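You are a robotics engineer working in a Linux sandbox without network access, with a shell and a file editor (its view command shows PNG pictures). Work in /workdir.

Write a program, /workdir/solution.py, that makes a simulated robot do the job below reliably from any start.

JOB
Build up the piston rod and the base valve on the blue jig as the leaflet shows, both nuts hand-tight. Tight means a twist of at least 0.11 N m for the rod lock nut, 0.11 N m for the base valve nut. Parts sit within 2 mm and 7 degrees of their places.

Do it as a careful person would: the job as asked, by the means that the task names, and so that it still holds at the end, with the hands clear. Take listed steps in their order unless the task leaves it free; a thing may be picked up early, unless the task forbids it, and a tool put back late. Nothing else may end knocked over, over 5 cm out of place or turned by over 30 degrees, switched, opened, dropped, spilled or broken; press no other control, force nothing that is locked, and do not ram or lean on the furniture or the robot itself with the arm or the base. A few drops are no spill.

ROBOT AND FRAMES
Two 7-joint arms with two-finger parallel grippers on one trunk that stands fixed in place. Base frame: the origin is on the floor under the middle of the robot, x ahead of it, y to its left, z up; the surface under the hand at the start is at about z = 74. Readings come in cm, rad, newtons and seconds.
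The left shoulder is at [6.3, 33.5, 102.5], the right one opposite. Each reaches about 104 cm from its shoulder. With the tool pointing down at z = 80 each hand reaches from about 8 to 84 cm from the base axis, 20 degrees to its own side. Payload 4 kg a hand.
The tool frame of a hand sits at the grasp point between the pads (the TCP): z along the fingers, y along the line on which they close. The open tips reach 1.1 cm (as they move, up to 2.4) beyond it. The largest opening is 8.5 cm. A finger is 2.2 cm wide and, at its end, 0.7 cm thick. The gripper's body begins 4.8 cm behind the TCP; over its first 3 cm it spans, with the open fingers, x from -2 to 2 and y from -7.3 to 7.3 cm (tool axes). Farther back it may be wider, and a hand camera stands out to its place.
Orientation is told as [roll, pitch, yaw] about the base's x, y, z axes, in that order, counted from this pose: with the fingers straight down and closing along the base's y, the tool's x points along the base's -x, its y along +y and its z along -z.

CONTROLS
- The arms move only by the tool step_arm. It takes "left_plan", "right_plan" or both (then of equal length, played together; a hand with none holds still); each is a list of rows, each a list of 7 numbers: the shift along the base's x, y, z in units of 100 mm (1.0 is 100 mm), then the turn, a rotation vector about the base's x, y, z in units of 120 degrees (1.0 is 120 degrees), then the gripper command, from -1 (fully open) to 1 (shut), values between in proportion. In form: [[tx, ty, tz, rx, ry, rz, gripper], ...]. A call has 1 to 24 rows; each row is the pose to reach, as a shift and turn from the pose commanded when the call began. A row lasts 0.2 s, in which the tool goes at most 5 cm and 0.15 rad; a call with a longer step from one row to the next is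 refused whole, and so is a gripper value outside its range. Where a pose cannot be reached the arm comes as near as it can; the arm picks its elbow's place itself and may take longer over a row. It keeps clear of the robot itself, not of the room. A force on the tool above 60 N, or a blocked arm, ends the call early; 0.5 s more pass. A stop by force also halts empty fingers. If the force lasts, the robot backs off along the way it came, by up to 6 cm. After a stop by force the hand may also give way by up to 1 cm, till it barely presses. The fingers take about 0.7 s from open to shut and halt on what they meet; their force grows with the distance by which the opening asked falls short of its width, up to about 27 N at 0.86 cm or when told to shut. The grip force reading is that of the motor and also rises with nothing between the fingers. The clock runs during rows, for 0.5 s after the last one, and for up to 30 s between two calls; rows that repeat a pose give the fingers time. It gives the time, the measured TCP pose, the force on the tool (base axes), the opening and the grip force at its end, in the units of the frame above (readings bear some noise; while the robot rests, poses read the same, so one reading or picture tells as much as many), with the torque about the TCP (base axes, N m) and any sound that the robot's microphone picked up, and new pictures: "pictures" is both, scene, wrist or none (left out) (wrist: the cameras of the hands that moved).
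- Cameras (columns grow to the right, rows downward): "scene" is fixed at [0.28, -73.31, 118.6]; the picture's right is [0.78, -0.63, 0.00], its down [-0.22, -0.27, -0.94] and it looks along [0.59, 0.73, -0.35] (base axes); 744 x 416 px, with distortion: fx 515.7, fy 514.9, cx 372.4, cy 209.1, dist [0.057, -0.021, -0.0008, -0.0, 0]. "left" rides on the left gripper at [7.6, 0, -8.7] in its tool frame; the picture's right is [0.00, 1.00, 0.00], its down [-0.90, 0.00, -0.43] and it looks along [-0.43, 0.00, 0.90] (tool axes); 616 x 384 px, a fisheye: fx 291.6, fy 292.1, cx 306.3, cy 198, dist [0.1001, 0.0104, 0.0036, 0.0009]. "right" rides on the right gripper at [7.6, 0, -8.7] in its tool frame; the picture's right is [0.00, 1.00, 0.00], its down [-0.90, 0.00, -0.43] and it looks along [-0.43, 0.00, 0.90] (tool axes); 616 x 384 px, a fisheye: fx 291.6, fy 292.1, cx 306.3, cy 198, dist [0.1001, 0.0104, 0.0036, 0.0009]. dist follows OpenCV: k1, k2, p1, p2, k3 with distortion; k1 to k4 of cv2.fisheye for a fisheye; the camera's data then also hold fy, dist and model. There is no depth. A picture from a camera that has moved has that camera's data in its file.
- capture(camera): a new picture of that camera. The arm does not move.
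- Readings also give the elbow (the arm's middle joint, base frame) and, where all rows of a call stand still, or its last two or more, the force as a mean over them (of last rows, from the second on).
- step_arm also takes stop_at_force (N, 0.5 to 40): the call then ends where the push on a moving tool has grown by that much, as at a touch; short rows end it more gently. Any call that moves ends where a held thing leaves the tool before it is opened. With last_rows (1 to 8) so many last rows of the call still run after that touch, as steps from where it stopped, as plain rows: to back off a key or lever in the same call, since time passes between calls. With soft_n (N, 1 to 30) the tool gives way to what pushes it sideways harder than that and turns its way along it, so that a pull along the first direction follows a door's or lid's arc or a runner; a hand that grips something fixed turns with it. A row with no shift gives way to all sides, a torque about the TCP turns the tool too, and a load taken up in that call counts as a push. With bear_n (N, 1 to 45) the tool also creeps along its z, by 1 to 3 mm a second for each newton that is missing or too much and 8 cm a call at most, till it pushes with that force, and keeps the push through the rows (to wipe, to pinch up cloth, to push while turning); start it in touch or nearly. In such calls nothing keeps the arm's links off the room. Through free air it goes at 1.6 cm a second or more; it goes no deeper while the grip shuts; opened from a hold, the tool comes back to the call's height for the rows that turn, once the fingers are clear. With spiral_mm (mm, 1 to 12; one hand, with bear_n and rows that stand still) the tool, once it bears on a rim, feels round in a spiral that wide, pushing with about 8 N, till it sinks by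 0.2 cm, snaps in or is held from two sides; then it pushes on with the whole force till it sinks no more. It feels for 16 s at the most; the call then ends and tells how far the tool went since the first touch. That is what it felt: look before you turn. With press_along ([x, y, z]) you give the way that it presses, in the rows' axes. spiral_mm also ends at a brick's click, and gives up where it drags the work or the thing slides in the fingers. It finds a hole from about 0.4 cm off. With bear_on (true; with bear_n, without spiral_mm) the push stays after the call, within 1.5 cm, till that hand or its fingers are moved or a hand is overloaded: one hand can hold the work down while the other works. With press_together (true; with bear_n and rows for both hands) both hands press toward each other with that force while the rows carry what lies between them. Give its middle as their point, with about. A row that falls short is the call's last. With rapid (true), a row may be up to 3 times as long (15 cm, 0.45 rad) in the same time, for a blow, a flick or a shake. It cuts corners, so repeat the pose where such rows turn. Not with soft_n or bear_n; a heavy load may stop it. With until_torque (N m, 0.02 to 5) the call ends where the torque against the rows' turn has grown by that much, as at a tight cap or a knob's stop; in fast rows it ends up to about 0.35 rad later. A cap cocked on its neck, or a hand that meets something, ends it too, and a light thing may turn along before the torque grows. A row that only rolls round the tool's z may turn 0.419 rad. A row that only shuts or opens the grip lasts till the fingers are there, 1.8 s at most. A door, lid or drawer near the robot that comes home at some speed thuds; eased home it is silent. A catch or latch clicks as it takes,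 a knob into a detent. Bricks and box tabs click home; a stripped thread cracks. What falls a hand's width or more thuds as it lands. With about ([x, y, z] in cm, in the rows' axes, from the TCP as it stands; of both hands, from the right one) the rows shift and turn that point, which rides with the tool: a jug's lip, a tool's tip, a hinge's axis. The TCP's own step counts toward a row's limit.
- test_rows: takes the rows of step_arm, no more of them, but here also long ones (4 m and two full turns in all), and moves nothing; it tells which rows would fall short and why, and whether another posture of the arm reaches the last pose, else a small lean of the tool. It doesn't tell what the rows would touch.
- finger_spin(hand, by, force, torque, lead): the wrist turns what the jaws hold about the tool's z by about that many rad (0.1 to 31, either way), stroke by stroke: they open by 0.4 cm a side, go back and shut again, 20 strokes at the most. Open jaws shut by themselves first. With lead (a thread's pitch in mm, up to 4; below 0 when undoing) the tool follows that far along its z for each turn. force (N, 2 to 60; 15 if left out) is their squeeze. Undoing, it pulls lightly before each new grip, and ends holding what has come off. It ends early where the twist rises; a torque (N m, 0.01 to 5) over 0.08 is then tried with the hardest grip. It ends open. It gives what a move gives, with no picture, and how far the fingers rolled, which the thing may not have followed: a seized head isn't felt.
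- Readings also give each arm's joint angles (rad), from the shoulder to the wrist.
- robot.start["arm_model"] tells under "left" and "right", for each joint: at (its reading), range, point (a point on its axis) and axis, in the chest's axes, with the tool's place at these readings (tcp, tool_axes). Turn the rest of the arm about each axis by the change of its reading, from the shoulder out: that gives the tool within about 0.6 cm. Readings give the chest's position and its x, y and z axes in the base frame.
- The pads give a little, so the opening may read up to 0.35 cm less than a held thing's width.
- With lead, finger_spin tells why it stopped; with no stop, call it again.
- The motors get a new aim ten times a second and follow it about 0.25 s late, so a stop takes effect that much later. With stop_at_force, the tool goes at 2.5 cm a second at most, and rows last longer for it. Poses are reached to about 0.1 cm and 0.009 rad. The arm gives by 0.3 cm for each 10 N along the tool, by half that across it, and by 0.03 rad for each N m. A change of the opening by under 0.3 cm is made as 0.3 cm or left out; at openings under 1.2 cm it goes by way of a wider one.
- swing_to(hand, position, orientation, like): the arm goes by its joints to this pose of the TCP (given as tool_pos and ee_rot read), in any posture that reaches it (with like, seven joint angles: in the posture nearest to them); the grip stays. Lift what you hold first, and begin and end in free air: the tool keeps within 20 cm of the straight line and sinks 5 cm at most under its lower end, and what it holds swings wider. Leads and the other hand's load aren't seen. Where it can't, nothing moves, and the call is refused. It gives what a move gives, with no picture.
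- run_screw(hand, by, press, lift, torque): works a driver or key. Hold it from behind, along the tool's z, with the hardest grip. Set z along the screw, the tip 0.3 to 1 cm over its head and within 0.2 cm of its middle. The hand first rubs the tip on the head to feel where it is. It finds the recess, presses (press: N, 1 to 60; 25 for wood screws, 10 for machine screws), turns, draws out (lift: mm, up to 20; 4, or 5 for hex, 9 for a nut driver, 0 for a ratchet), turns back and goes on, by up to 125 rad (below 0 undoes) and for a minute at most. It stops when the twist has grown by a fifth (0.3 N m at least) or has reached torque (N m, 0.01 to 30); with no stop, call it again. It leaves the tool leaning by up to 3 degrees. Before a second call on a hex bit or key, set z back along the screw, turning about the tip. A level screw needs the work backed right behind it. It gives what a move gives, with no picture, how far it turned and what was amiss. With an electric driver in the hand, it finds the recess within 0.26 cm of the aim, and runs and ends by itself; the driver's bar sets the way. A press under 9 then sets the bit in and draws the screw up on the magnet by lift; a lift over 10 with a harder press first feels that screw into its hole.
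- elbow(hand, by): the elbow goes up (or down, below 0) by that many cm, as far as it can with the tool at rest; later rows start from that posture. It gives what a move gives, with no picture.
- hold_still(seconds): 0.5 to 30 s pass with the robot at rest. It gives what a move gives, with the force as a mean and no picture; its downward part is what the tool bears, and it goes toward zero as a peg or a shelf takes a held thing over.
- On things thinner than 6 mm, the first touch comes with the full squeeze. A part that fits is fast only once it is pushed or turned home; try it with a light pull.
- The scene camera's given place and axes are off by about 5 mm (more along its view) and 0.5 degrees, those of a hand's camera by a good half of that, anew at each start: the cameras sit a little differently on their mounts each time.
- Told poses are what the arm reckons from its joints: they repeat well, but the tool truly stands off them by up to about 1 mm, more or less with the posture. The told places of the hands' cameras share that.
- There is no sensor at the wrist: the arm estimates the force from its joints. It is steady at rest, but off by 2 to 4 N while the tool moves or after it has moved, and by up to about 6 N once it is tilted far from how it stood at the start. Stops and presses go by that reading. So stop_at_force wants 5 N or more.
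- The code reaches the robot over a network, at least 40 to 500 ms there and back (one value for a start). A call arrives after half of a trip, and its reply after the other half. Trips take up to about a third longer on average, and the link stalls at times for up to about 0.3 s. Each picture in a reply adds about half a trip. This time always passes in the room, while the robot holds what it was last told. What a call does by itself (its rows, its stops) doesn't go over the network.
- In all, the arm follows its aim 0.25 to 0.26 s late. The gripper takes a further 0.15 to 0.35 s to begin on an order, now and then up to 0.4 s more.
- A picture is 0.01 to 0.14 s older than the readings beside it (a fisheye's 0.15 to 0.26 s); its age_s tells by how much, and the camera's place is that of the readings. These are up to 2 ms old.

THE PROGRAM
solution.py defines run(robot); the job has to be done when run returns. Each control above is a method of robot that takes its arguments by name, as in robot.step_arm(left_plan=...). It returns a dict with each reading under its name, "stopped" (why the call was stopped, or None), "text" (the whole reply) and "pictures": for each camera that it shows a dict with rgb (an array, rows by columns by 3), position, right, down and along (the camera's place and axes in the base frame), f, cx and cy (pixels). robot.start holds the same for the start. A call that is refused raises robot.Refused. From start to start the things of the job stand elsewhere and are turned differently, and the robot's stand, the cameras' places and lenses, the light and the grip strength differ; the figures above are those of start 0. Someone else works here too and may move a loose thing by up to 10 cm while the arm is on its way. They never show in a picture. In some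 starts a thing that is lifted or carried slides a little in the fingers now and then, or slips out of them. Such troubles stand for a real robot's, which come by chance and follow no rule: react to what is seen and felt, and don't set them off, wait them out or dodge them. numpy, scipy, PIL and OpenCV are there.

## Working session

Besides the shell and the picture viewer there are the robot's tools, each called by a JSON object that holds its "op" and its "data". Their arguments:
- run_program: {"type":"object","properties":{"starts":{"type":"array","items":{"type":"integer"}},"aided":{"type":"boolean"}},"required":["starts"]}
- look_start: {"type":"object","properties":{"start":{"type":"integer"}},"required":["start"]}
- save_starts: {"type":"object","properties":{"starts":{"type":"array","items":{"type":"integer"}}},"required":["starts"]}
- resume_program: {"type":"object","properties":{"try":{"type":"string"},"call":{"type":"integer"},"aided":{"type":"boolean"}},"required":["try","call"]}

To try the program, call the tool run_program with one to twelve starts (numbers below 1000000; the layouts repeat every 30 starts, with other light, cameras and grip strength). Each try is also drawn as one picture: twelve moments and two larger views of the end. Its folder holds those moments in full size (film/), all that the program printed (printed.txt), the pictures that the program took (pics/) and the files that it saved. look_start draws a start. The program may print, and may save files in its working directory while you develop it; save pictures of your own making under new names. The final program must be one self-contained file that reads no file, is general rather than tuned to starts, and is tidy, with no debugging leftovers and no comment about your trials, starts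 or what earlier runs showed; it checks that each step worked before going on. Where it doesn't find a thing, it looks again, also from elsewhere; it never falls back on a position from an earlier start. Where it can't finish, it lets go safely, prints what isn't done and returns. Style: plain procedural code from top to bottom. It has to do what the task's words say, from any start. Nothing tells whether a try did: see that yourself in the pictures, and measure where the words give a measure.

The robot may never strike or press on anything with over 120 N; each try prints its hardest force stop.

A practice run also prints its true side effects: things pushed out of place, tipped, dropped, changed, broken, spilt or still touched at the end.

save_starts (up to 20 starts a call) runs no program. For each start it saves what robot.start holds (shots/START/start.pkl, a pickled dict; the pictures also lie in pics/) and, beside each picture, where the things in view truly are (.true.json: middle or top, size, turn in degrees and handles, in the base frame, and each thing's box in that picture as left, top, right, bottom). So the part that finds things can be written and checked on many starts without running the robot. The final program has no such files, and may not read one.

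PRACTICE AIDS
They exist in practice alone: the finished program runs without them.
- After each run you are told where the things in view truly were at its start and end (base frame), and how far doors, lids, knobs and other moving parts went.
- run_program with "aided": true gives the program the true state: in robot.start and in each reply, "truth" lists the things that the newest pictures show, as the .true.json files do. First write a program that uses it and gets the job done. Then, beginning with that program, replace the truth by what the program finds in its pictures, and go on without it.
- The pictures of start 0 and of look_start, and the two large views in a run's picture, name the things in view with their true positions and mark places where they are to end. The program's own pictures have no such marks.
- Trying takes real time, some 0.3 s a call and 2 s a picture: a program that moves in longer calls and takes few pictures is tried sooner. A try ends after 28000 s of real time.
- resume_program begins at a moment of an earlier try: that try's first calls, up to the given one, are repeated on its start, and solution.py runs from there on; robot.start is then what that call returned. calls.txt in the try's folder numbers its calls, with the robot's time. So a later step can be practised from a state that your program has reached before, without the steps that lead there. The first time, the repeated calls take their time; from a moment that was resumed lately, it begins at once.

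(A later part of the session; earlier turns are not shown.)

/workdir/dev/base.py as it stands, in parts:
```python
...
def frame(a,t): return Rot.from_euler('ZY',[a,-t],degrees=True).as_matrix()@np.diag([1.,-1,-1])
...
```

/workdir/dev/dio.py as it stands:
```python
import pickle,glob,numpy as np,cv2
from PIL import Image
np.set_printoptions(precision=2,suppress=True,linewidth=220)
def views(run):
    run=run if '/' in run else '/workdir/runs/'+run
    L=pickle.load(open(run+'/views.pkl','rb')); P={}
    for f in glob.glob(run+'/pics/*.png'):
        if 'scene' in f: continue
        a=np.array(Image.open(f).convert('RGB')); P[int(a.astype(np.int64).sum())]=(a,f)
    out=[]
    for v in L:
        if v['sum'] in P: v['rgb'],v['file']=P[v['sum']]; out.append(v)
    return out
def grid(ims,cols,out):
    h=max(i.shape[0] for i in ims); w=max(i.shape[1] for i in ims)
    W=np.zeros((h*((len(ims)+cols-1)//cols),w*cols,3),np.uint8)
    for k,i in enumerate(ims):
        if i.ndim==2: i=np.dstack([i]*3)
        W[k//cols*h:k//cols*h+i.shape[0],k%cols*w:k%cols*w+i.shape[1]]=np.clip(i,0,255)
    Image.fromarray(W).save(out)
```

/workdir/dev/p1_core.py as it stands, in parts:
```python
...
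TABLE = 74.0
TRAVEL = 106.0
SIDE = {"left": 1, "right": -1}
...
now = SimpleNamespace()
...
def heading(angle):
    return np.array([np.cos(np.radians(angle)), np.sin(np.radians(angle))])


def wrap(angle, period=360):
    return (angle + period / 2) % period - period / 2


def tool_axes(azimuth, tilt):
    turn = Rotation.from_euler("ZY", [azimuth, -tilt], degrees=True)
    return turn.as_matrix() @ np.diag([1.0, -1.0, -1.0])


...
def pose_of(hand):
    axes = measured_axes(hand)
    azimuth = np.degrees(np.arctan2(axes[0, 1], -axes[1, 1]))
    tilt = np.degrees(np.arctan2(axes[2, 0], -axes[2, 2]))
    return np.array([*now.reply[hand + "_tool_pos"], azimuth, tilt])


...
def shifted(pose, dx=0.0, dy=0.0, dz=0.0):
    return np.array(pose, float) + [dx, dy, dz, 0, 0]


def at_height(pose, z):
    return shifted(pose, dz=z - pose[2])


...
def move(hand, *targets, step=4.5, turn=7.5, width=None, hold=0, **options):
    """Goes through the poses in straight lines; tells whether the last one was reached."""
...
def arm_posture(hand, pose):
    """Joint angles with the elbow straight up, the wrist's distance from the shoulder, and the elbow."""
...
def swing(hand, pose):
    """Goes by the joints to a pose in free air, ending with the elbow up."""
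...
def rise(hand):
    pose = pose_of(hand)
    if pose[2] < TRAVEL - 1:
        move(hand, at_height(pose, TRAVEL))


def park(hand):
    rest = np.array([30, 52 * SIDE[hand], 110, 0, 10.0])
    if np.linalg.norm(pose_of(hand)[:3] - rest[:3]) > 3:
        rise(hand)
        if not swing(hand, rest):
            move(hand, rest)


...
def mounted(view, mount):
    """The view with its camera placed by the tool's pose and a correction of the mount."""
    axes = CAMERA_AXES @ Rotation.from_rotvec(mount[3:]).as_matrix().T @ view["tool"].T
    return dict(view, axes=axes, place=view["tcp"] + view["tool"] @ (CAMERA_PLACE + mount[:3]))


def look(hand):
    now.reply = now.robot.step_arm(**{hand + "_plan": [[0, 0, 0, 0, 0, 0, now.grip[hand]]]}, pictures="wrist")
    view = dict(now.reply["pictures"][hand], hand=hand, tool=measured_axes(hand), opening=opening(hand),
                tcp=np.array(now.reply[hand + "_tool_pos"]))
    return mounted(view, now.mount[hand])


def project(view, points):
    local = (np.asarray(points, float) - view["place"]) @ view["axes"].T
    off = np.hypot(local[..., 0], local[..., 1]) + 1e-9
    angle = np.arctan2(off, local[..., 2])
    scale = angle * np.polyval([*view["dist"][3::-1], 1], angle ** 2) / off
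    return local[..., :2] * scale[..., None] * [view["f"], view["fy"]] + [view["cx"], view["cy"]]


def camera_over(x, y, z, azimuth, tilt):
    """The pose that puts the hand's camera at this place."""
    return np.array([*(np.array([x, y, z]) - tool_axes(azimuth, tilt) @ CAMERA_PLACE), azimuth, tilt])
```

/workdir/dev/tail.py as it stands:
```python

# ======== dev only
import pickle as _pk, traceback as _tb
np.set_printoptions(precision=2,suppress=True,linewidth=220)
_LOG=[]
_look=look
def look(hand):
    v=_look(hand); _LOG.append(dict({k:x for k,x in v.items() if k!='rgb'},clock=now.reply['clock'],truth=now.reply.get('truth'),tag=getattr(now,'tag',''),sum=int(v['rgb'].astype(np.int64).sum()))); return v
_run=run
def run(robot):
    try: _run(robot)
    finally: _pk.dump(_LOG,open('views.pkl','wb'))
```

View /tmp/a.png

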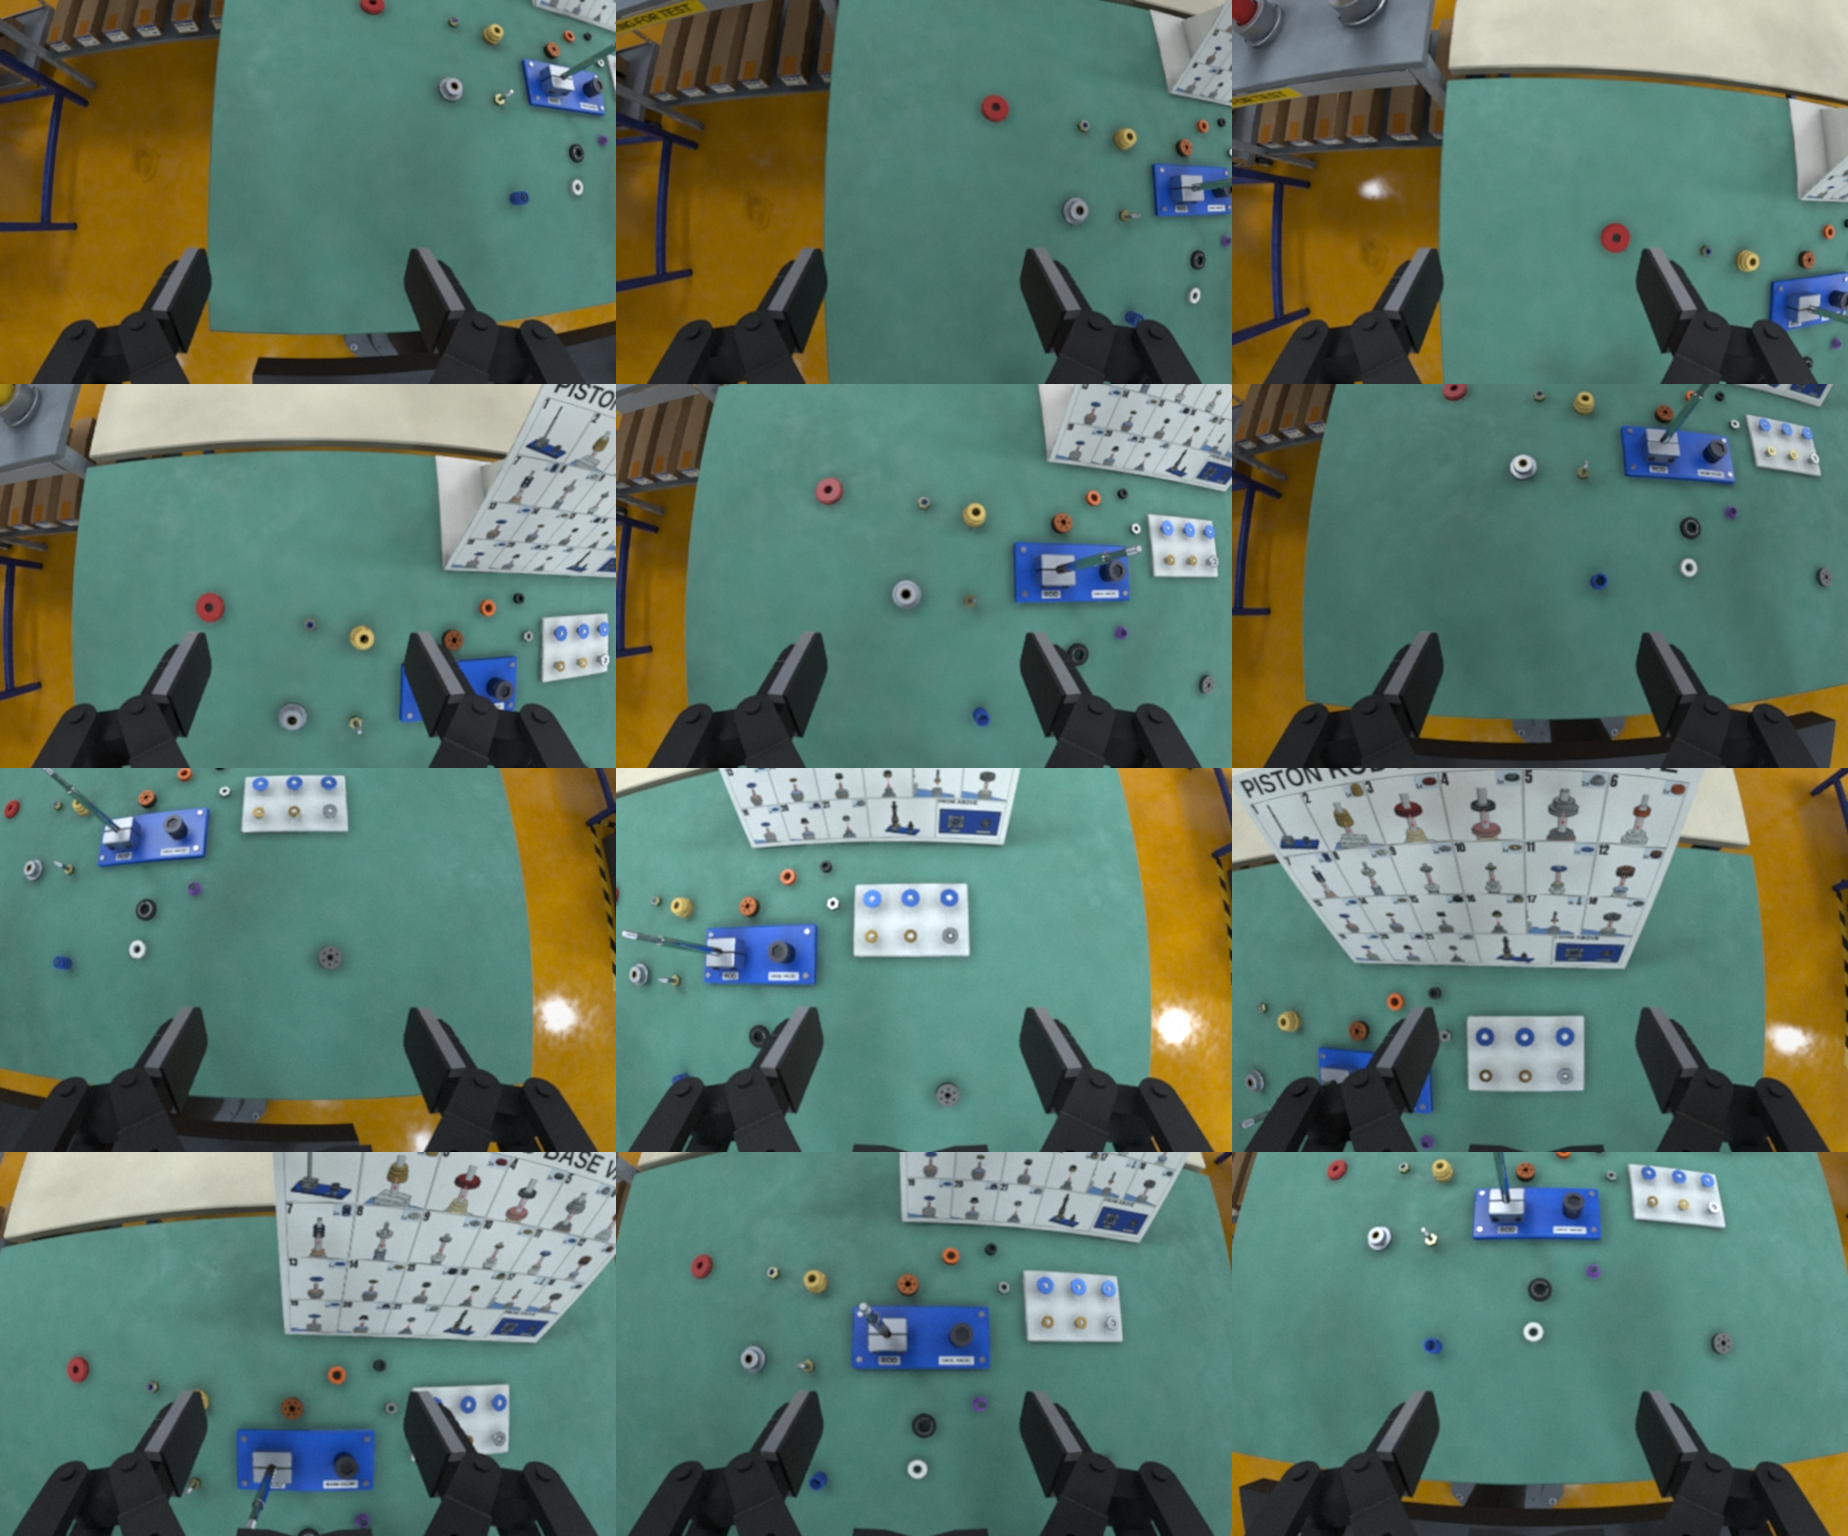

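View /tmp/b.png

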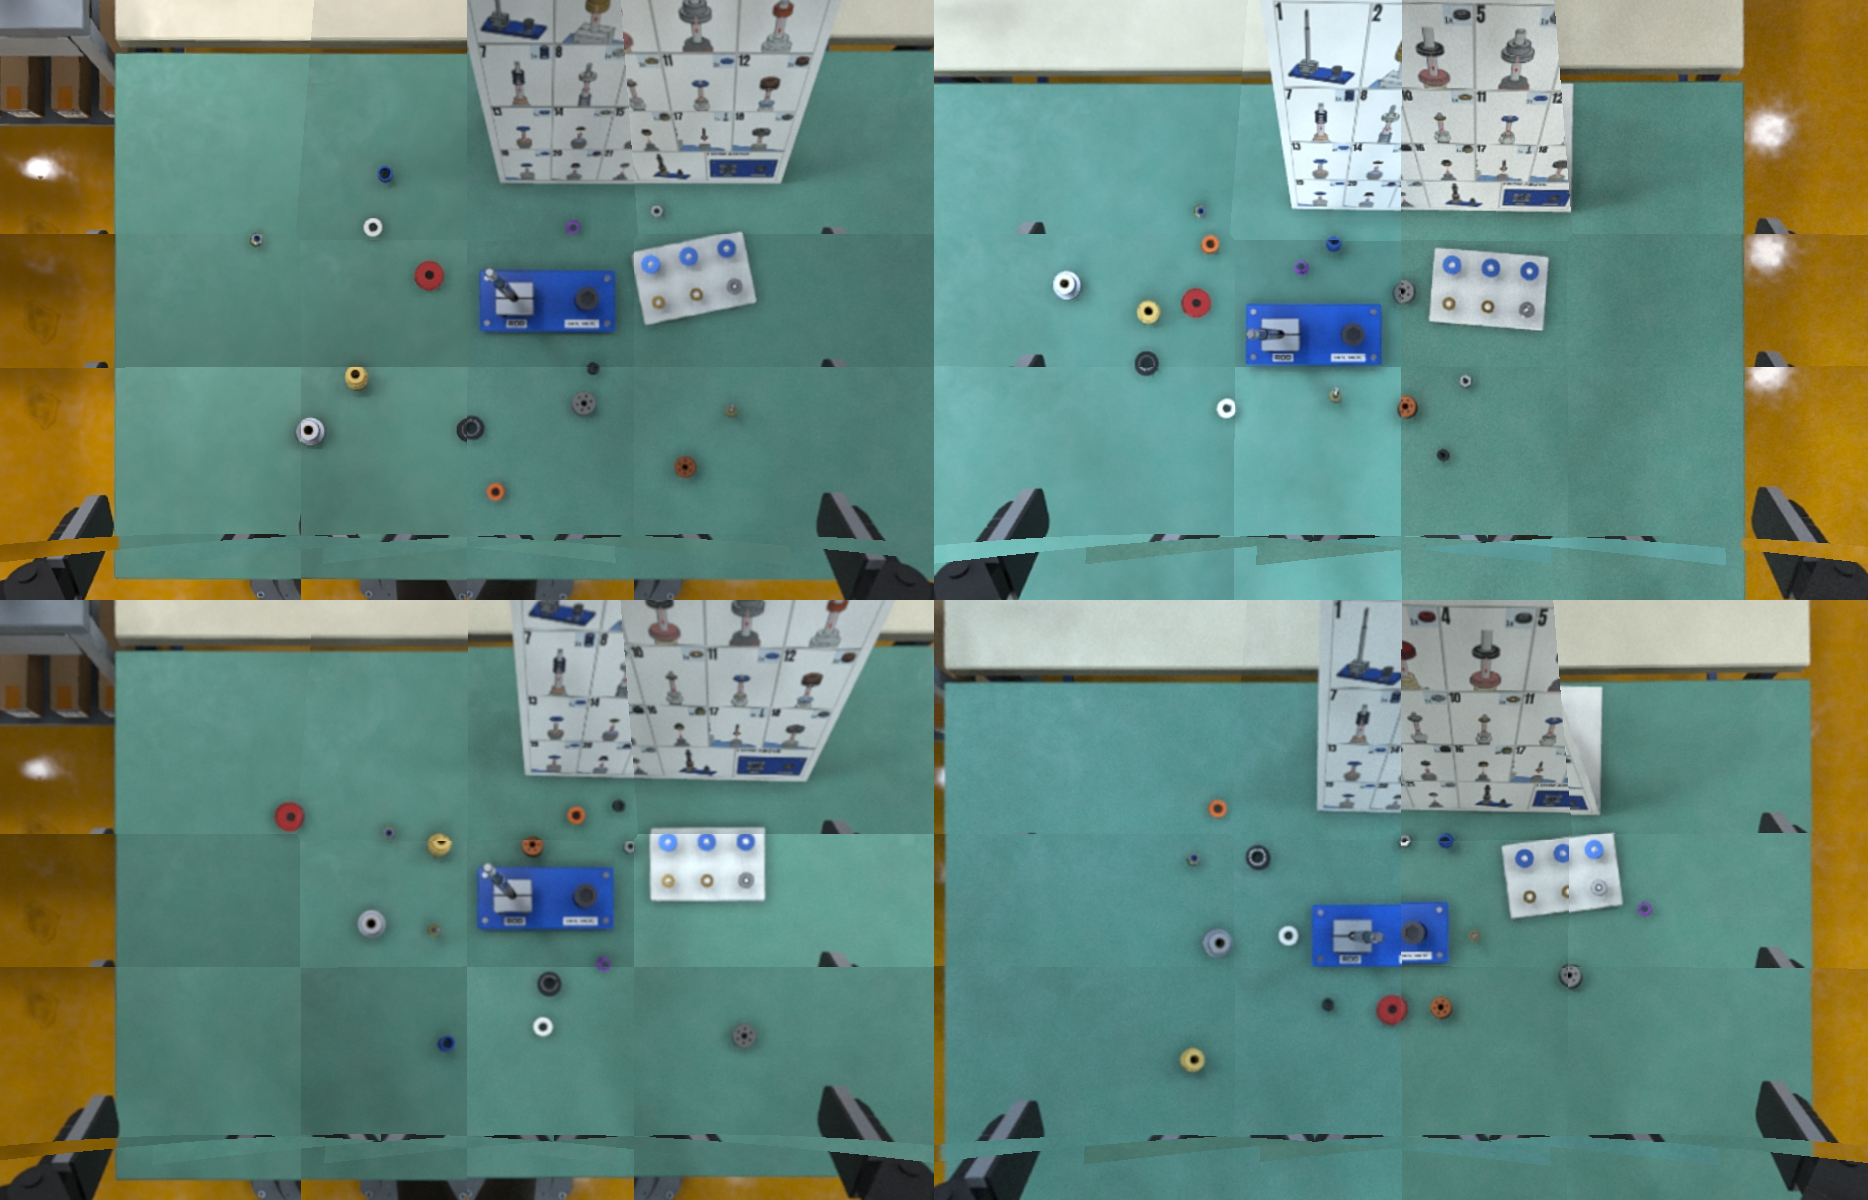

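```bash
cd /workdir/dev; python3 - <<'EOF'
s=open('p1_core.py').read()
s=s.replace('''                tcp=np.array(now.reply[hand + "_tool_pos"]))
    return mounted(view, now.mount[hand])
''','''                tcp=np.array(now.reply[hand + "_tool_pos"]))
    view["tone"] = tones(view["rgb"])
    return mounted(view, now.mount[hand])
''')
s=s.replace('''def look(hand):''','''def tones(rgb):
    """Redness, blueness and lightness of each pixel as logarithms, counted from the green bench's."""
    logs = np.log(cv2.GaussianBlur(rgb.astype(np.float32), (0, 0), 0.6) + 12)
    tone = np.dstack([logs[..., 0] - logs[..., 1], logs[..., 2] - logs[..., 1], logs[..., 1]])
    bench = (tone[..., 0] < -0.2) & (np.abs(tone[..., 1]) < 0.3) & (tone[..., 2] > 4)
    return tone - (np.median(tone[bench], axis=0) if bench.sum() > 500 else np.float32([-0.4, -0.1, 4.9]))


def look(hand):''')
open('p1_core.py','w').write(s)
s=open('dio.py').read()
s=s.replace("out.append(v)","v['tone']=tones(v['rgb']); out.append(v)").replace("from PIL import Image","from PIL import Image\nfrom p1_core import tones")
open('dio.py','w').write(s)
s=open('tail.py').read().replace("if k!='rgb'","if k not in('rgb','tone')"); open('tail.py','w').write(s)
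EOF
cat > e1.py <<'EOF'
from dio import *
from p1_core import *
import sys
ims=[]
for r in (31,34,46,50):
    V=views(f'017_start{r}')
    X,Y=np.meshgrid(np.arange(104,20,-.15),np.arange(70,-70,-.15),indexing='ij'); P=np.stack([X,Y,0*X+74.6],-1)
    T=[];D=[]
    for v in V:
        uv=project(v,P).astype(np.float32); u,w=uv[...,0],uv[...,1]
        ok=(w>3)&(u>3)&(u<612)&((w<235)|((w<360)&(np.abs(u-306)<85)))
        D.append(np.where(ok,np.hypot(X-v['place'][0],Y-v['place'][1]),1e3)); T.append(cv2.remap(v['tone'],u,w,cv2.INTER_LINEAR))
    T=np.array(T);D=np.array(D); o=np.argsort(D,0)[:3]
    T=np.take_along_axis(T,o[...,None],0); D=np.take_along_axis(D,o,0)
    T[2][D[2]>45]=T[0][D[2]>45]; T[1][D[1]>45]=T[0][D[1]>45]
    M=np.median(T,0)
    s=np.hypot(M[...,0],M[...,1])
    ims.append(np.clip(s*600,0,255).astype(np.uint8))
    if r==46: M46=M
grid(ims,2,'/tmp/b.png')
EOF
python3 e1.py
```

```text
(no output)
```

View /tmp/b.png

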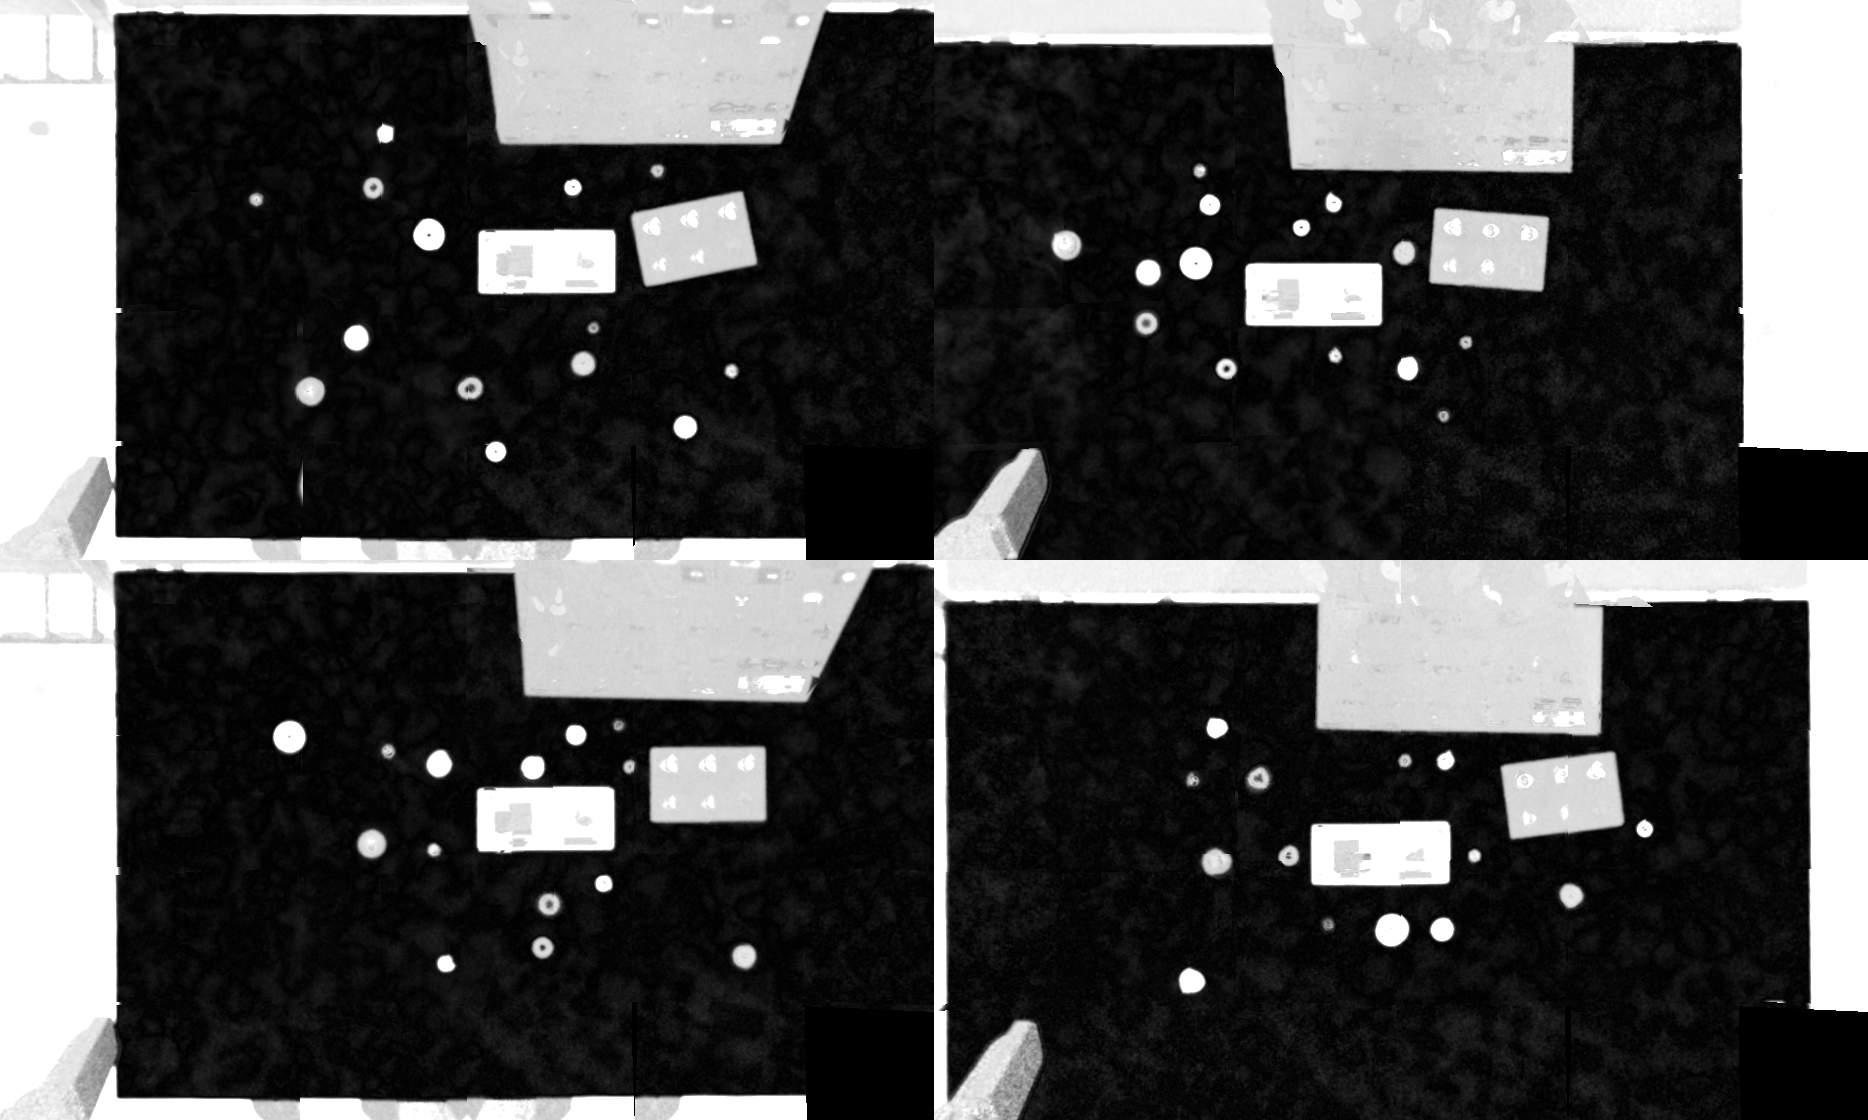

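```bash
cd /workdir/dev; cat > p2_see.py <<'EOF'

# ---------------------------------------------------------------- finding things

def sample(view, points):
    """The tones at these points, and where the picture shows them free of the fingers."""
    pixels = project(view, points).astype(np.float32)
    column, row = pixels[..., 0], pixels[..., 1]
    aside = np.abs(column - view["cx"])
    clear = (row > 3) & (aside < 300) & ((row < 215) | ((row < 330) & (aside < 11 * view["opening"] - 10)))
    return cv2.remap(view["tone"], column, row, cv2.INTER_LINEAR), clear


def level_grid(centre, half, step, z):
    xs, ys = (c + np.arange(-round(h / step), round(h / step) + 1) * step for c, h in zip(centre, half))
    return np.stack(np.meshgrid(xs, ys, [z], indexing="ij"), -1)[:, :, 0]


def fused(views, grid):
    """Tones on the grid as the median of the three steepest views, and where any view shows it."""
    layers, slants = [], []
    for view in views:
        tone, clear = sample(view, grid)
        ray = grid - view["place"]
        layers.append(tone)
        slants.append(np.where(clear, np.hypot(ray[..., 0], ray[..., 1]) / -ray[..., 2], 9))
    order = np.argsort(slants, axis=0)[:3]
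    layers = np.take_along_axis(np.array(layers), order[..., None], 0)
    slants = np.take_along_axis(np.array(slants), order, 0)
    return np.median(np.where(slants[..., None] < 1.1, layers, layers[0]), axis=0), slants[0] < 1.1


def bare_bench(tone, seen):
    colour = np.hypot(tone[..., 0], tone[..., 1])
    green = ((colour < 0.1) & seen).astype(np.float32)
    light = cv2.GaussianBlur(tone[..., 2] * green, (0, 0), 14) / (cv2.GaussianBlur(green, (0, 0), 14) + 1e-3)
    odd = np.hypot(colour, 0.3 * (tone[..., 2] - light))
    labels, _ = ndimage.label((cv2.GaussianBlur(odd, (0, 0), 1) < 0.15) & seen)
    sizes = np.bincount(labels.ravel()) * CELL ** 2
    return (labels > 0) & (sizes[labels] > 15)


def small_things(tone, bench, grid):
    """Spots on the bench that have the size of a part: place, and radius with rim and core tones."""
    depth = cv2.GaussianBlur(ndimage.distance_transform_edt(~bench) * CELL, (0, 0), 1)
    peaks = (depth == ndimage.maximum_filter(depth, 19)) & (depth > 0.4) & (depth < 2.7)
    spots = []
    for i, j in np.argwhere(peaks):
        near = np.s_[max(i - 25, 0):i + 26, max(j - 25, 0):j + 26]
        places, radius = grid[near][..., :2], depth[i, j] + 0.1
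        away = np.linalg.norm(places - grid[i, j, :2], axis=-1)
        if bench[near][np.abs(away - radius - 0.8) < 0.15].mean() < 0.6:
            continue
        body = ~bench[near] & (away < radius + 0.5)
        xy, radius = places[body].mean(axis=0), np.sqrt(body.sum() / np.pi) * CELL
        away = np.linalg.norm(places - xy, axis=-1)
        rim = np.median(tone[near][(away > 0.45 * radius) & (away < 0.8 * radius)], axis=0)
        if all(np.linalg.norm(xy - spot["xy"]) > 1.4 for spot in spots):
            spots.append({"xy": xy, "looks": np.r_[radius, rim, tone[near][away < 0.4].mean(axis=0)]})
    return spots


def find_plate(mask, grid, length, width):
    """Middle and heading of the long side of the patch that has this size, or None."""
    labels, count = ndimage.label(ndimage.binary_opening(mask, iterations=2))
    for label in range(1, count + 1):
        body = ndimage.binary_fill_holes(labels == label) if (labels == label).sum() * CELL ** 2 > 60 else None
        if body is None:
            continue
        body = ndimage.binary_opening(body, iterations=1)
        middle, sides, angle = cv2.minAreaRect(grid[body][:, :2].astype(np.float32))
        if abs(max(sides) - length) < 1.8 and abs(min(sides) - width) < 1.8:
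            return np.array(middle, float), angle + (0 if sides[0] > sides[1] else 90)
    return None


def on_plate(plate, along, across):
    middle, angle = plate
    return middle + along * heading(angle) + across * heading(angle + 90)


def find_jig(tone, grid):
    """The blue plate, heading from the nest toward the rod's clamp, or None."""
    blue = (tone[..., 1] > 0.5) & (tone[..., 0] < 0.2)
    jig = find_plate(blue, grid, 20.3, 9.2)
    if jig is not None:
        offset = grid[..., :2] - jig[0]
        along, across = offset @ heading(jig[1]), offset @ heading(jig[1] + 90)
        light = [np.median(tone[..., 2][(np.abs(along - end) < 1.8) & (np.abs(across) < 1.8)]) for end in (4.5, -5.5)]
        jig = jig[0], wrap(jig[1] + (0 if light[0] > light[1] else 180))
    return jig


def find_board(tone, bench, grid):
    white = ~bench & (tone[..., 0] > 0.2) & (np.abs(tone[..., 1] - 0.15) < 0.3) & (tone[..., 2] > 0.1)
    return find_plate(white, grid, 17.2, 11.2)


def find_leaflet(bench, grid):
    """The x of the leaflet's foot and the y of its two ends, or None."""
    rows, columns = np.flatnonzero(bench.sum(axis=1) > 60), np.flatnonzero(bench.sum(axis=0) > 60)
    inner = np.s_[rows[0] + 15:rows[-1] - 15, columns[0] + 15:columns[-1] - 15]
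    labels, count = ndimage.label(ndimage.binary_opening(~bench[inner], np.ones((3, 3)), iterations=18))
    best = None
    for label in np.unique(labels[-20:]):
        points = grid[inner][labels == label]
        if label and (best is None or len(points) > len(best)):
            best = points
    if best is None:
        return None
    foot = best[best[:, 0] < best[:, 0].min() + 2.5]
    return best[:, 0].min(), foot[:, 1].min(), foot[:, 1].max()

EOF
sed -i 's/^TRAVEL = 106.0/TRAVEL = 106.0\nCELL = 0.15/' p1_core.py
cat > lib.py <<'EOF'
import glob as _g
for _f in sorted(_g.glob('/workdir/dev/p[0-9]_*.py')): exec(compile(open(_f).read(),_f,'exec'))
from dio import views,grid as mgrid
import pickle,glob,sys,json
EOF
cat > e2.py <<'EOF'
from lib import *
import time
for r in sys.argv[1:]:
    V=views(r)[:12]; t0=time.time()
    g=level_grid((62,0),(42,70),CELL,74.6); tone,seen=fused(V,g); bench=bare_bench(tone,seen)
    S=small_things(tone,bench,g); print(r,len(S),find_jig(tone,g),find_board(tone,bench,g),np.array(find_leaflet(bench,g)),time.time()-t0)
    T={t['name']:t for v in V for t in v['truth']}
    for s in sorted(S,key=lambda s:s['looks'][0]):
        n=[(k,np.round(s['xy']-t['centre'][:2],1)) for k,t in T.items() if np.linalg.norm(s['xy']-t['centre'][:2])<1.5]
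        print('  ',s['xy'],s['looks'],n)
EOF
python3 e2.py 017_start31 017_start50
```

```text
017_start31 27 (array([ 64.85, -12.  ]), 90.0) (array([ 68.3 , -33.98]), 101.20079898834229) [ 82.4  -47.55  -4.35] 0.9796936511993408
   [ 28.55 -25.05] [0.83 0.   0.   0.   0.   0.   0.  ] []
   [ 30.05 -25.05] [0.83 0.   0.   0.   0.   0.   0.  ] []
   [ 31.55 -25.05] [0.83 0.   0.   0.   0.   0.   0.  ] []
   [29.9  24.97] [ 0.9   0.11  0.01 -0.31  0.19  0.01 -0.65] []
   [31.4  24.97] [ 0.9   0.14  0.01 -0.61  0.24  0.01 -0.84] []
   [32.9  24.97] [ 0.9   0.08  0.   -0.17  0.15  0.01 -0.54] []
   [34.4  24.97] [ 0.9  -0.02 -0.   -0.14  0.03 -0.   -0.24] []
   [ 35.6  -24.98] [0.9 0.  0.  0.  0.  0.  0. ] []
   [35.9  24.97] [ 0.9  -0.02 -0.   -0.11 -0.02 -0.01 -0.11] []
   [ 37.1  -24.98] [0.9 0.  0.  0.  0.  0.  0. ] []
   [37.4  24.97] [ 0.9  -0.02 -0.   -0.11 -0.01 -0.   -0.11] []
   [ 38.6  -24.98] [0.9 0.  0.  0.  0.  0.  0. ] []
   [38.9  24.97] [ 0.9  -0.01 -0.01 -0.1  -0.01 -0.   -0.1 ] []
   [ 54.82 -18.96] [ 0.94  0.23  0.1  -0.86  0.23  0.08 -0.91] [('spacer sleeve', array([-0.2, -0.1]))]
   [ 78.45 -28.55] [ 0.97  0.31  0.08  0.01  0.31  0.09 -0.19] []
   [74.11 31.63] [ 1.02  0.28  0.07 -0.06  0.15  0.31 -0.7 ] []
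   [ 48.42 -39.65] [ 1.03  0.34 -0.14 -0.19  0.36 -0.13 -0.25] []
   [ 75.94 -15.87] [ 1.38  0.51  0.51 -0.43  0.35  0.35 -0.57] []
   [83.98 12.23] [ 1.47 -0.01  0.6  -0.63  0.04  0.58 -0.8 ] [('top-out spring', array([-0.2,  0.2]))]
   [75.85 14.07] [ 1.61  0.35  0.08  0.52  0.15  0.04 -0.65] [('spring collar', array([-0.4,  0.3]))]
   [36.31 -4.31] [ 1.65  0.9  -0.34 -0.21  0.53 -0.1  -1.05] [('rebound bumper', array([-0.1, -0. ]))]
   [ 39.96 -32.76] [ 1.83  0.81 -0.24 -0.56  0.91 -0.32 -1.44] [('banded piston', array([-0.1,  0. ]))]
   [ 49.48 -17.43] [ 1.88  0.36  0.09 -0.23  0.35  0.09 -0.92] [('valve body', array([-0.1, -0. ]))]
   [45.81 -0.5 ] [ 1.95  0.32  0.13 -0.65  0.12  0.05 -0.97] [('rod seal', array([-0.2,  0.2]))]
   [53.34 16.59] [ 2.03  0.5  -0.39  0.04  0.53 -0.39 -0.44] [('foam buffer', array([-0.4,  0.3]))]
   [45.37 23.51] [ 2.23  0.33  0.14  0.02  0.44 -0.06 -1.6 ] [('guide bush', array([-0.3,  0.3]))]
   [68.85  5.67] [ 2.5   1.28  0.1  -0.73  0.43  0.04 -1.13] [('striker cap', array([-0.3,  0.3]))]
017_start50 20 (array([60.  ,  3.08]), 91.27304303646088) (array([ 68.79, -24.26]), 97.30576181411743) [ 78.05 -30.    12.6 ] 0.6837048530578613
   [ 29.9  -25.13] [0.9 0.  0.  0.  0.  0.  0. ] []
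   [ 31.4  -25.13] [0.9 0.  0.  0.  0.  0.  0. ] []
   [ 32.9  -25.13] [0.9 0.  0.  0.  0.  0.  0. ] []
   [35.15 25.12] [ 0.9  -0.01 -0.01 -0.03 -0.01 -0.01 -0.03] []
   [ 38.9  -25.13] [0.9 0.  0.  0.  0.  0.  0. ] []
   [71.04 31.3 ] [ 0.96  0.25 -0.03 -0.32  0.3   0.1  -0.3 ] []
   [49.32 10.9 ] [ 0.96  0.18  0.08 -0.83  0.2   0.08 -0.95] [('spacer sleeve', array([-0.2,  0.2]))]
   [ 36.2  -25.08] [0.99 0.   0.   0.   0.   0.   0.  ] []
   [73.94 -0.59] [ 0.99  0.33  0.08  0.01  0.28  0.08 -0.56] []
   [ 59.64 -10.92] [ 1.05  0.35 -0.14 -0.12  0.36 -0.15 -0.2 ] []
   [ 63.73 -36.51] [ 1.36  0.54  0.54 -0.46  0.37  0.36 -0.6 ] []
   [73.93 -6.73] [ 1.45 -0.01  0.57 -0.58  0.04  0.55 -0.83] [('top-out spring', array([ 0.2, -0. ]))]
   [59.85 16.8 ] [ 1.6   0.36  0.07  0.36  0.25  0.08 -0.42] [('spring collar', array([-0.1,  0.3]))]
   [78.94 27.65] [ 1.64  0.84 -0.28 -0.31  0.77 -0.18 -0.7 ] [('rebound bumper', array([-0.2,  0.2]))]
   [ 53.68 -25.49] [ 1.86  0.37  0.09 -0.19  0.36  0.09 -0.61] [('valve body', array([ 0.3, -0.1]))]
   [71.23 21.32] [ 1.86  0.33  0.12 -0.78  0.16  0.06 -0.87] [('rod seal', array([-0.3,  0.3]))]
   [48.63 -6.2 ] [ 1.9   0.81 -0.25 -0.51  0.95 -0.32 -1.3 ] [('banded piston', array([ 0. , -0.2]))]
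   [41.11 31.48] [ 2.16  0.51 -0.38  0.01  0.52 -0.44 -0.07] [('foam buffer', array([-0.2,  0.2]))]
   [58.83 27.72] [ 2.22  0.33  0.13 -0.    0.37  0.08  0.1 ] [('guide bush', array([-0.2,  0.1]))]
   [48.57  1.35] [ 2.64  1.27  0.1  -0.78  0.68  0.05 -1.13] [('striker cap', array([-0.1,  0.1]))]
```

```bash
cd /workdir/dev; python3 - <<'EOF'
s=open('p2_see.py').read()
s=s.replace('def small_things(tone, bench, grid):','def small_things(tone, seen, bench, grid):')
s=s.replace('if bench[near][np.abs(away - radius - 0.8) < 0.15].mean() < 0.6:','if not seen[near][away < radius + 0.3].all() or bench[near][np.abs(away - radius - 0.8) < 0.15].mean() < 0.6:')
open('p2_see.py','w').write(s)
EOF
cat > p3_plan.py <<'EOF'

# ---------------------------------------------------------------- choosing poses

def finger_reach(width):
    return np.sqrt(5.749 ** 2 - (width / 2 - 0.57) ** 2) - 3.3


def grip_point(width, tilt):
    """The lowest point between the pads, in the tool's frame."""
    return np.array([-1.1 if tilt > 5 else 0.0, 0.0, finger_reach(width)])


def pose_for(xy, z, azimuth, tilt, width):
    """The pose that puts the lowest point between the pads at this place."""
    return np.array([*(np.array([*xy, z]) - tool_axes(azimuth, tilt) @ grip_point(width, tilt)), azimuth, tilt])


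def hand_spheres(width):
    """Spheres (x, y, z, radius in the tool's frame) that cover the fingers, gripper, camera and wrist."""
    tip, half = finger_reach(width), width / 2
    chains = [((0, 0, -9.5, 4.2), (0, 0, -31, 5.2), 8), ((-3.6, 0, -8.8, 2.2), (-3.6, 0, -10.2, 2.2), 2),
              ((4, 0, -12, 1.3), (8.3, 0, -10, 2.1), 4), ((6.8, -3.2, -15.3, 2.2), (6.8, 3.2, -15.3, 2.2), 4)]
    for side in (-1, 1):
        knuckle, joint = (0, side * (half + 1.1), tip - 4, 1.4), (0, side * 5.6, -6.3, 1.8)
        chains += [((x, side * (half + 0.35), tip - 0.3, 0.45), knuckle, 7) for x in (-0.8, 0, 0.8)]
        chains += [(knuckle, joint, 6), (joint, (0, 0, -7, 2.5), 4)]
    return np.vstack([np.linspace(*chain) for chain in chains])


def block(xy, top, radius=0.0, half=(0.0, 0.0), angle=0.0):
    """A thing that stands on the bench, as an upright box with rounded corners."""
    return [*xy, *half, *heading(angle), radius, top]


def clearance(hand, poses, width, blocks):
    """The least gap between the hand or forearm, at any of these poses, and the blocks."""
    local, blocks, spheres = hand_spheres(width), np.array(blocks), []
    for pose in poses:
        axes = tool_axes(*pose[3:])
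        spheres.append(np.c_[pose[:3] + local[:, :3] @ axes.T, local[:, 3]])
        spheres.append(np.linspace([*(pose[:3] - 31 * axes[:, 2]), 5.5], [*arm_posture(hand, pose)[2], 5.5], 7))
    spheres = np.vstack(spheres)[:, None]
    dx, dy = spheres[..., 0] - blocks[:, 0], spheres[..., 1] - blocks[:, 1]
    along = np.abs(dx * blocks[:, 4] + dy * blocks[:, 5]) - blocks[:, 2]
    across = np.abs(dy * blocks[:, 4] - dx * blocks[:, 5]) - blocks[:, 3]
    aside = np.maximum(np.hypot(np.maximum(along, 0), np.maximum(across, 0)) - blocks[:, 6], 0)
    return (np.hypot(aside, np.maximum(spheres[..., 2] - blocks[:, 7], 0)) - spheres[..., 3]).min()


def strain(hand, pose):
    """How awkward a pose is for the arm; infinite where it is out of reach."""
    joints, span, _ = arm_posture(hand, pose)
    if not 28 < span < 72 or abs(joints[5]) > 1.92 or abs(joints[6]) > 2.6 or abs(joints[0]) > 2:
        return np.inf
    return 0.3 * joints[6] ** 2 + 0.3 * joints[5] ** 2 + 0.01 * (max(span - 62, 0) ** 2 + max(38 - span, 0) ** 2)


def entry_over(hand, pose):
    """A pose at travel height over this one, drawn toward the shoulder as far as the reach needs."""
    entry = at_height(pose, max(TRAVEL, pose[2]))
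    inward = np.array([6, 33 * SIDE[hand]]) + 31 * tool_axes(*pose[3:])[:2, 2] - pose[:2]
    for _ in range(25):
        if arm_posture(hand, entry)[1] < 71:
            break
        entry = shifted(entry, *inward / np.linalg.norm(inward))
    return entry


def way_down(hand, pose, hover):
    """Poses from travel height down to this one; the last stretch, from the hover, is plumb."""
    over = shifted(pose, dz=hover)
    return [entry_over(hand, over), over, pose]


def way_cost(hand, way, width, blocks):
    cost = max(strain(hand, pose) for pose in way[1:])
    if not np.isfinite(cost + strain(hand, way[0])):
        return np.inf
    gap = clearance(hand, [*np.linspace(way[0], way[1], 5), way[2]], width, blocks)
    return cost + 2 * max(2.2 - gap, 0) ** 2 if gap > 0.15 else np.inf


def fixed_blocks():
    foot, low, high = now.leaflet
    blocks = [block(now.jig[0], TABLE + 1.6, 0, (10, 4.5), now.jig[1]),
              block(on_plate(now.jig, ROD_AT, 0), CLAMP_TOP, 0, (2.8, 2.8), now.jig[1])]
    blocks += [block((foot + k + 10, (low + high) / 2), TABLE + 2.2 * k + 2.5, 0, (10.5, (high - low) / 2 + 0.7))
               for k in range(12)]
    if now.board is not None:
        blocks.append(block(now.board[0], TABLE + 1.1, 0, (8.6, 5.6), now.board[1]))
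    return blocks

EOF
cat >> p1_core.py <<'EOF'
EOF
sed -i 's/^CELL = 0.15/CELL = 0.15\nROD_AT, NEST_AT = 4.5, -5.5\nCLAMP_TOP = TABLE + 4.2/' p1_core.py
cat > data_run.py <<'EOF'

def run(robot):
    now.robot,now.reply=robot,robot.start
    now.grip={h:-1. for h in SIDE}; now.mount={h:np.zeros(6) for h in SIDE}
    for h in SIDE: park(h)
    V=[]; now.tag='survey'
    for h,s in SIDE.items():
        for k,(x,y,t) in enumerate([(34,38,15),(55,38,18),(76,38,32),(76,12,32),(55,12,18),(34,12,15)]):
            q=camera_over(x,s*y,117,0,t)
            ok=swing(h,q) if k==0 else move(h,q)
            V.append(look(h))
            if not ok: print('fail',h,x,y,now.reply['text'][-300:])
        park(h)
    g=level_grid((62,0),(42,70),CELL,74.6); tone,seen=fused(V,g); bench=bare_bench(tone,seen)
    S=small_things(tone,seen,bench,g); now.jig=find_jig(tone,g); now.board=find_board(tone,bench,g); now.leaflet=find_leaflet(bench,g)
    print(len(S),now.jig,now.board)
    rod=on_plate(now.jig,4.5,0); nest=on_plate(now.jig,-5.5,0)
    things=[(s['xy'],74.) for s in S]+[(on_plate(now.board,a,b),75.4) for a in (-5.6,0,5.6) for b in (-2.8,2.8)]
    B=fixed_blocks()+[block(rod,95,2),block(nest,78.2,1.6)]
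    for h,s in SIDE.items():
        now.tag='calib'
        a0=np.degrees(np.arctan2(now.jig[0][1]-33*s,now.jig[0][0]-6))
        P=[camera_over(*now.jig[0]+d*heading(a0+da),z,a0+da,t) for d,z,da,t in [(0,119,0,20),(-6,111,-70,25),(-6,111,70,25),(0,110,120,8),(0,110,-120,8),(0,110,0,5),(-6,111,0,45)]]
        P+=[pose_for(rod,96.5,a0-s*25,38,2.5)]
        for k,q in enumerate(P):
            if not np.isfinite(strain(h,q)): print('strain',h,k,arm_posture(h,q)[:2]); continue
            if k==0: ok=swing(h,q)
            else:
                c=pose_of(h); mid=(c+q)/2; mid[3]=a0+(wrap(c[3]-a0)+wrap(q[3]-a0))/2
                ok=move(h,mid,q,width=8.5)
            if not ok: print('fail calib',h,k,now.reply['text'][-200:])
            look(h)
        for n,(xy,z) in enumerate(things):
            if (xy[1]>now.jig[0][1]/2)!=(s>0): continue
            O=B+[block(p,77,1.5) for p,_ in things if p is not xy and np.linalg.norm(p-xy)>1]
            C=[(way_cost(h,w,4.5,O)+.05*abs(t-38),a,t,w) for t in (38,46,32) for a in range(-180,180,15) for w in [way_down(h,pose_for(xy,z+.15,a,t,3),5)]]
            c,a,t,w=min(C,key=lambda c:c[0])
            if not np.isfinite(c): print('no plan',h,xy); continue
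            rise(h); 
            if not swing(h,w[0]): print('no swing',h,xy,a,t); continue
            if not move(h,w[1],width=5): print('fail hover',h,xy,a,t,now.reply['text'][-200:])
            now.tag=('hover',xy,z); look(h); move(h,w[0])
        park(h)
EOF
cat p1_core.py p2_see.py p3_plan.py data_run.py tail.py > ../solution.py
```

```text
(no output)
```

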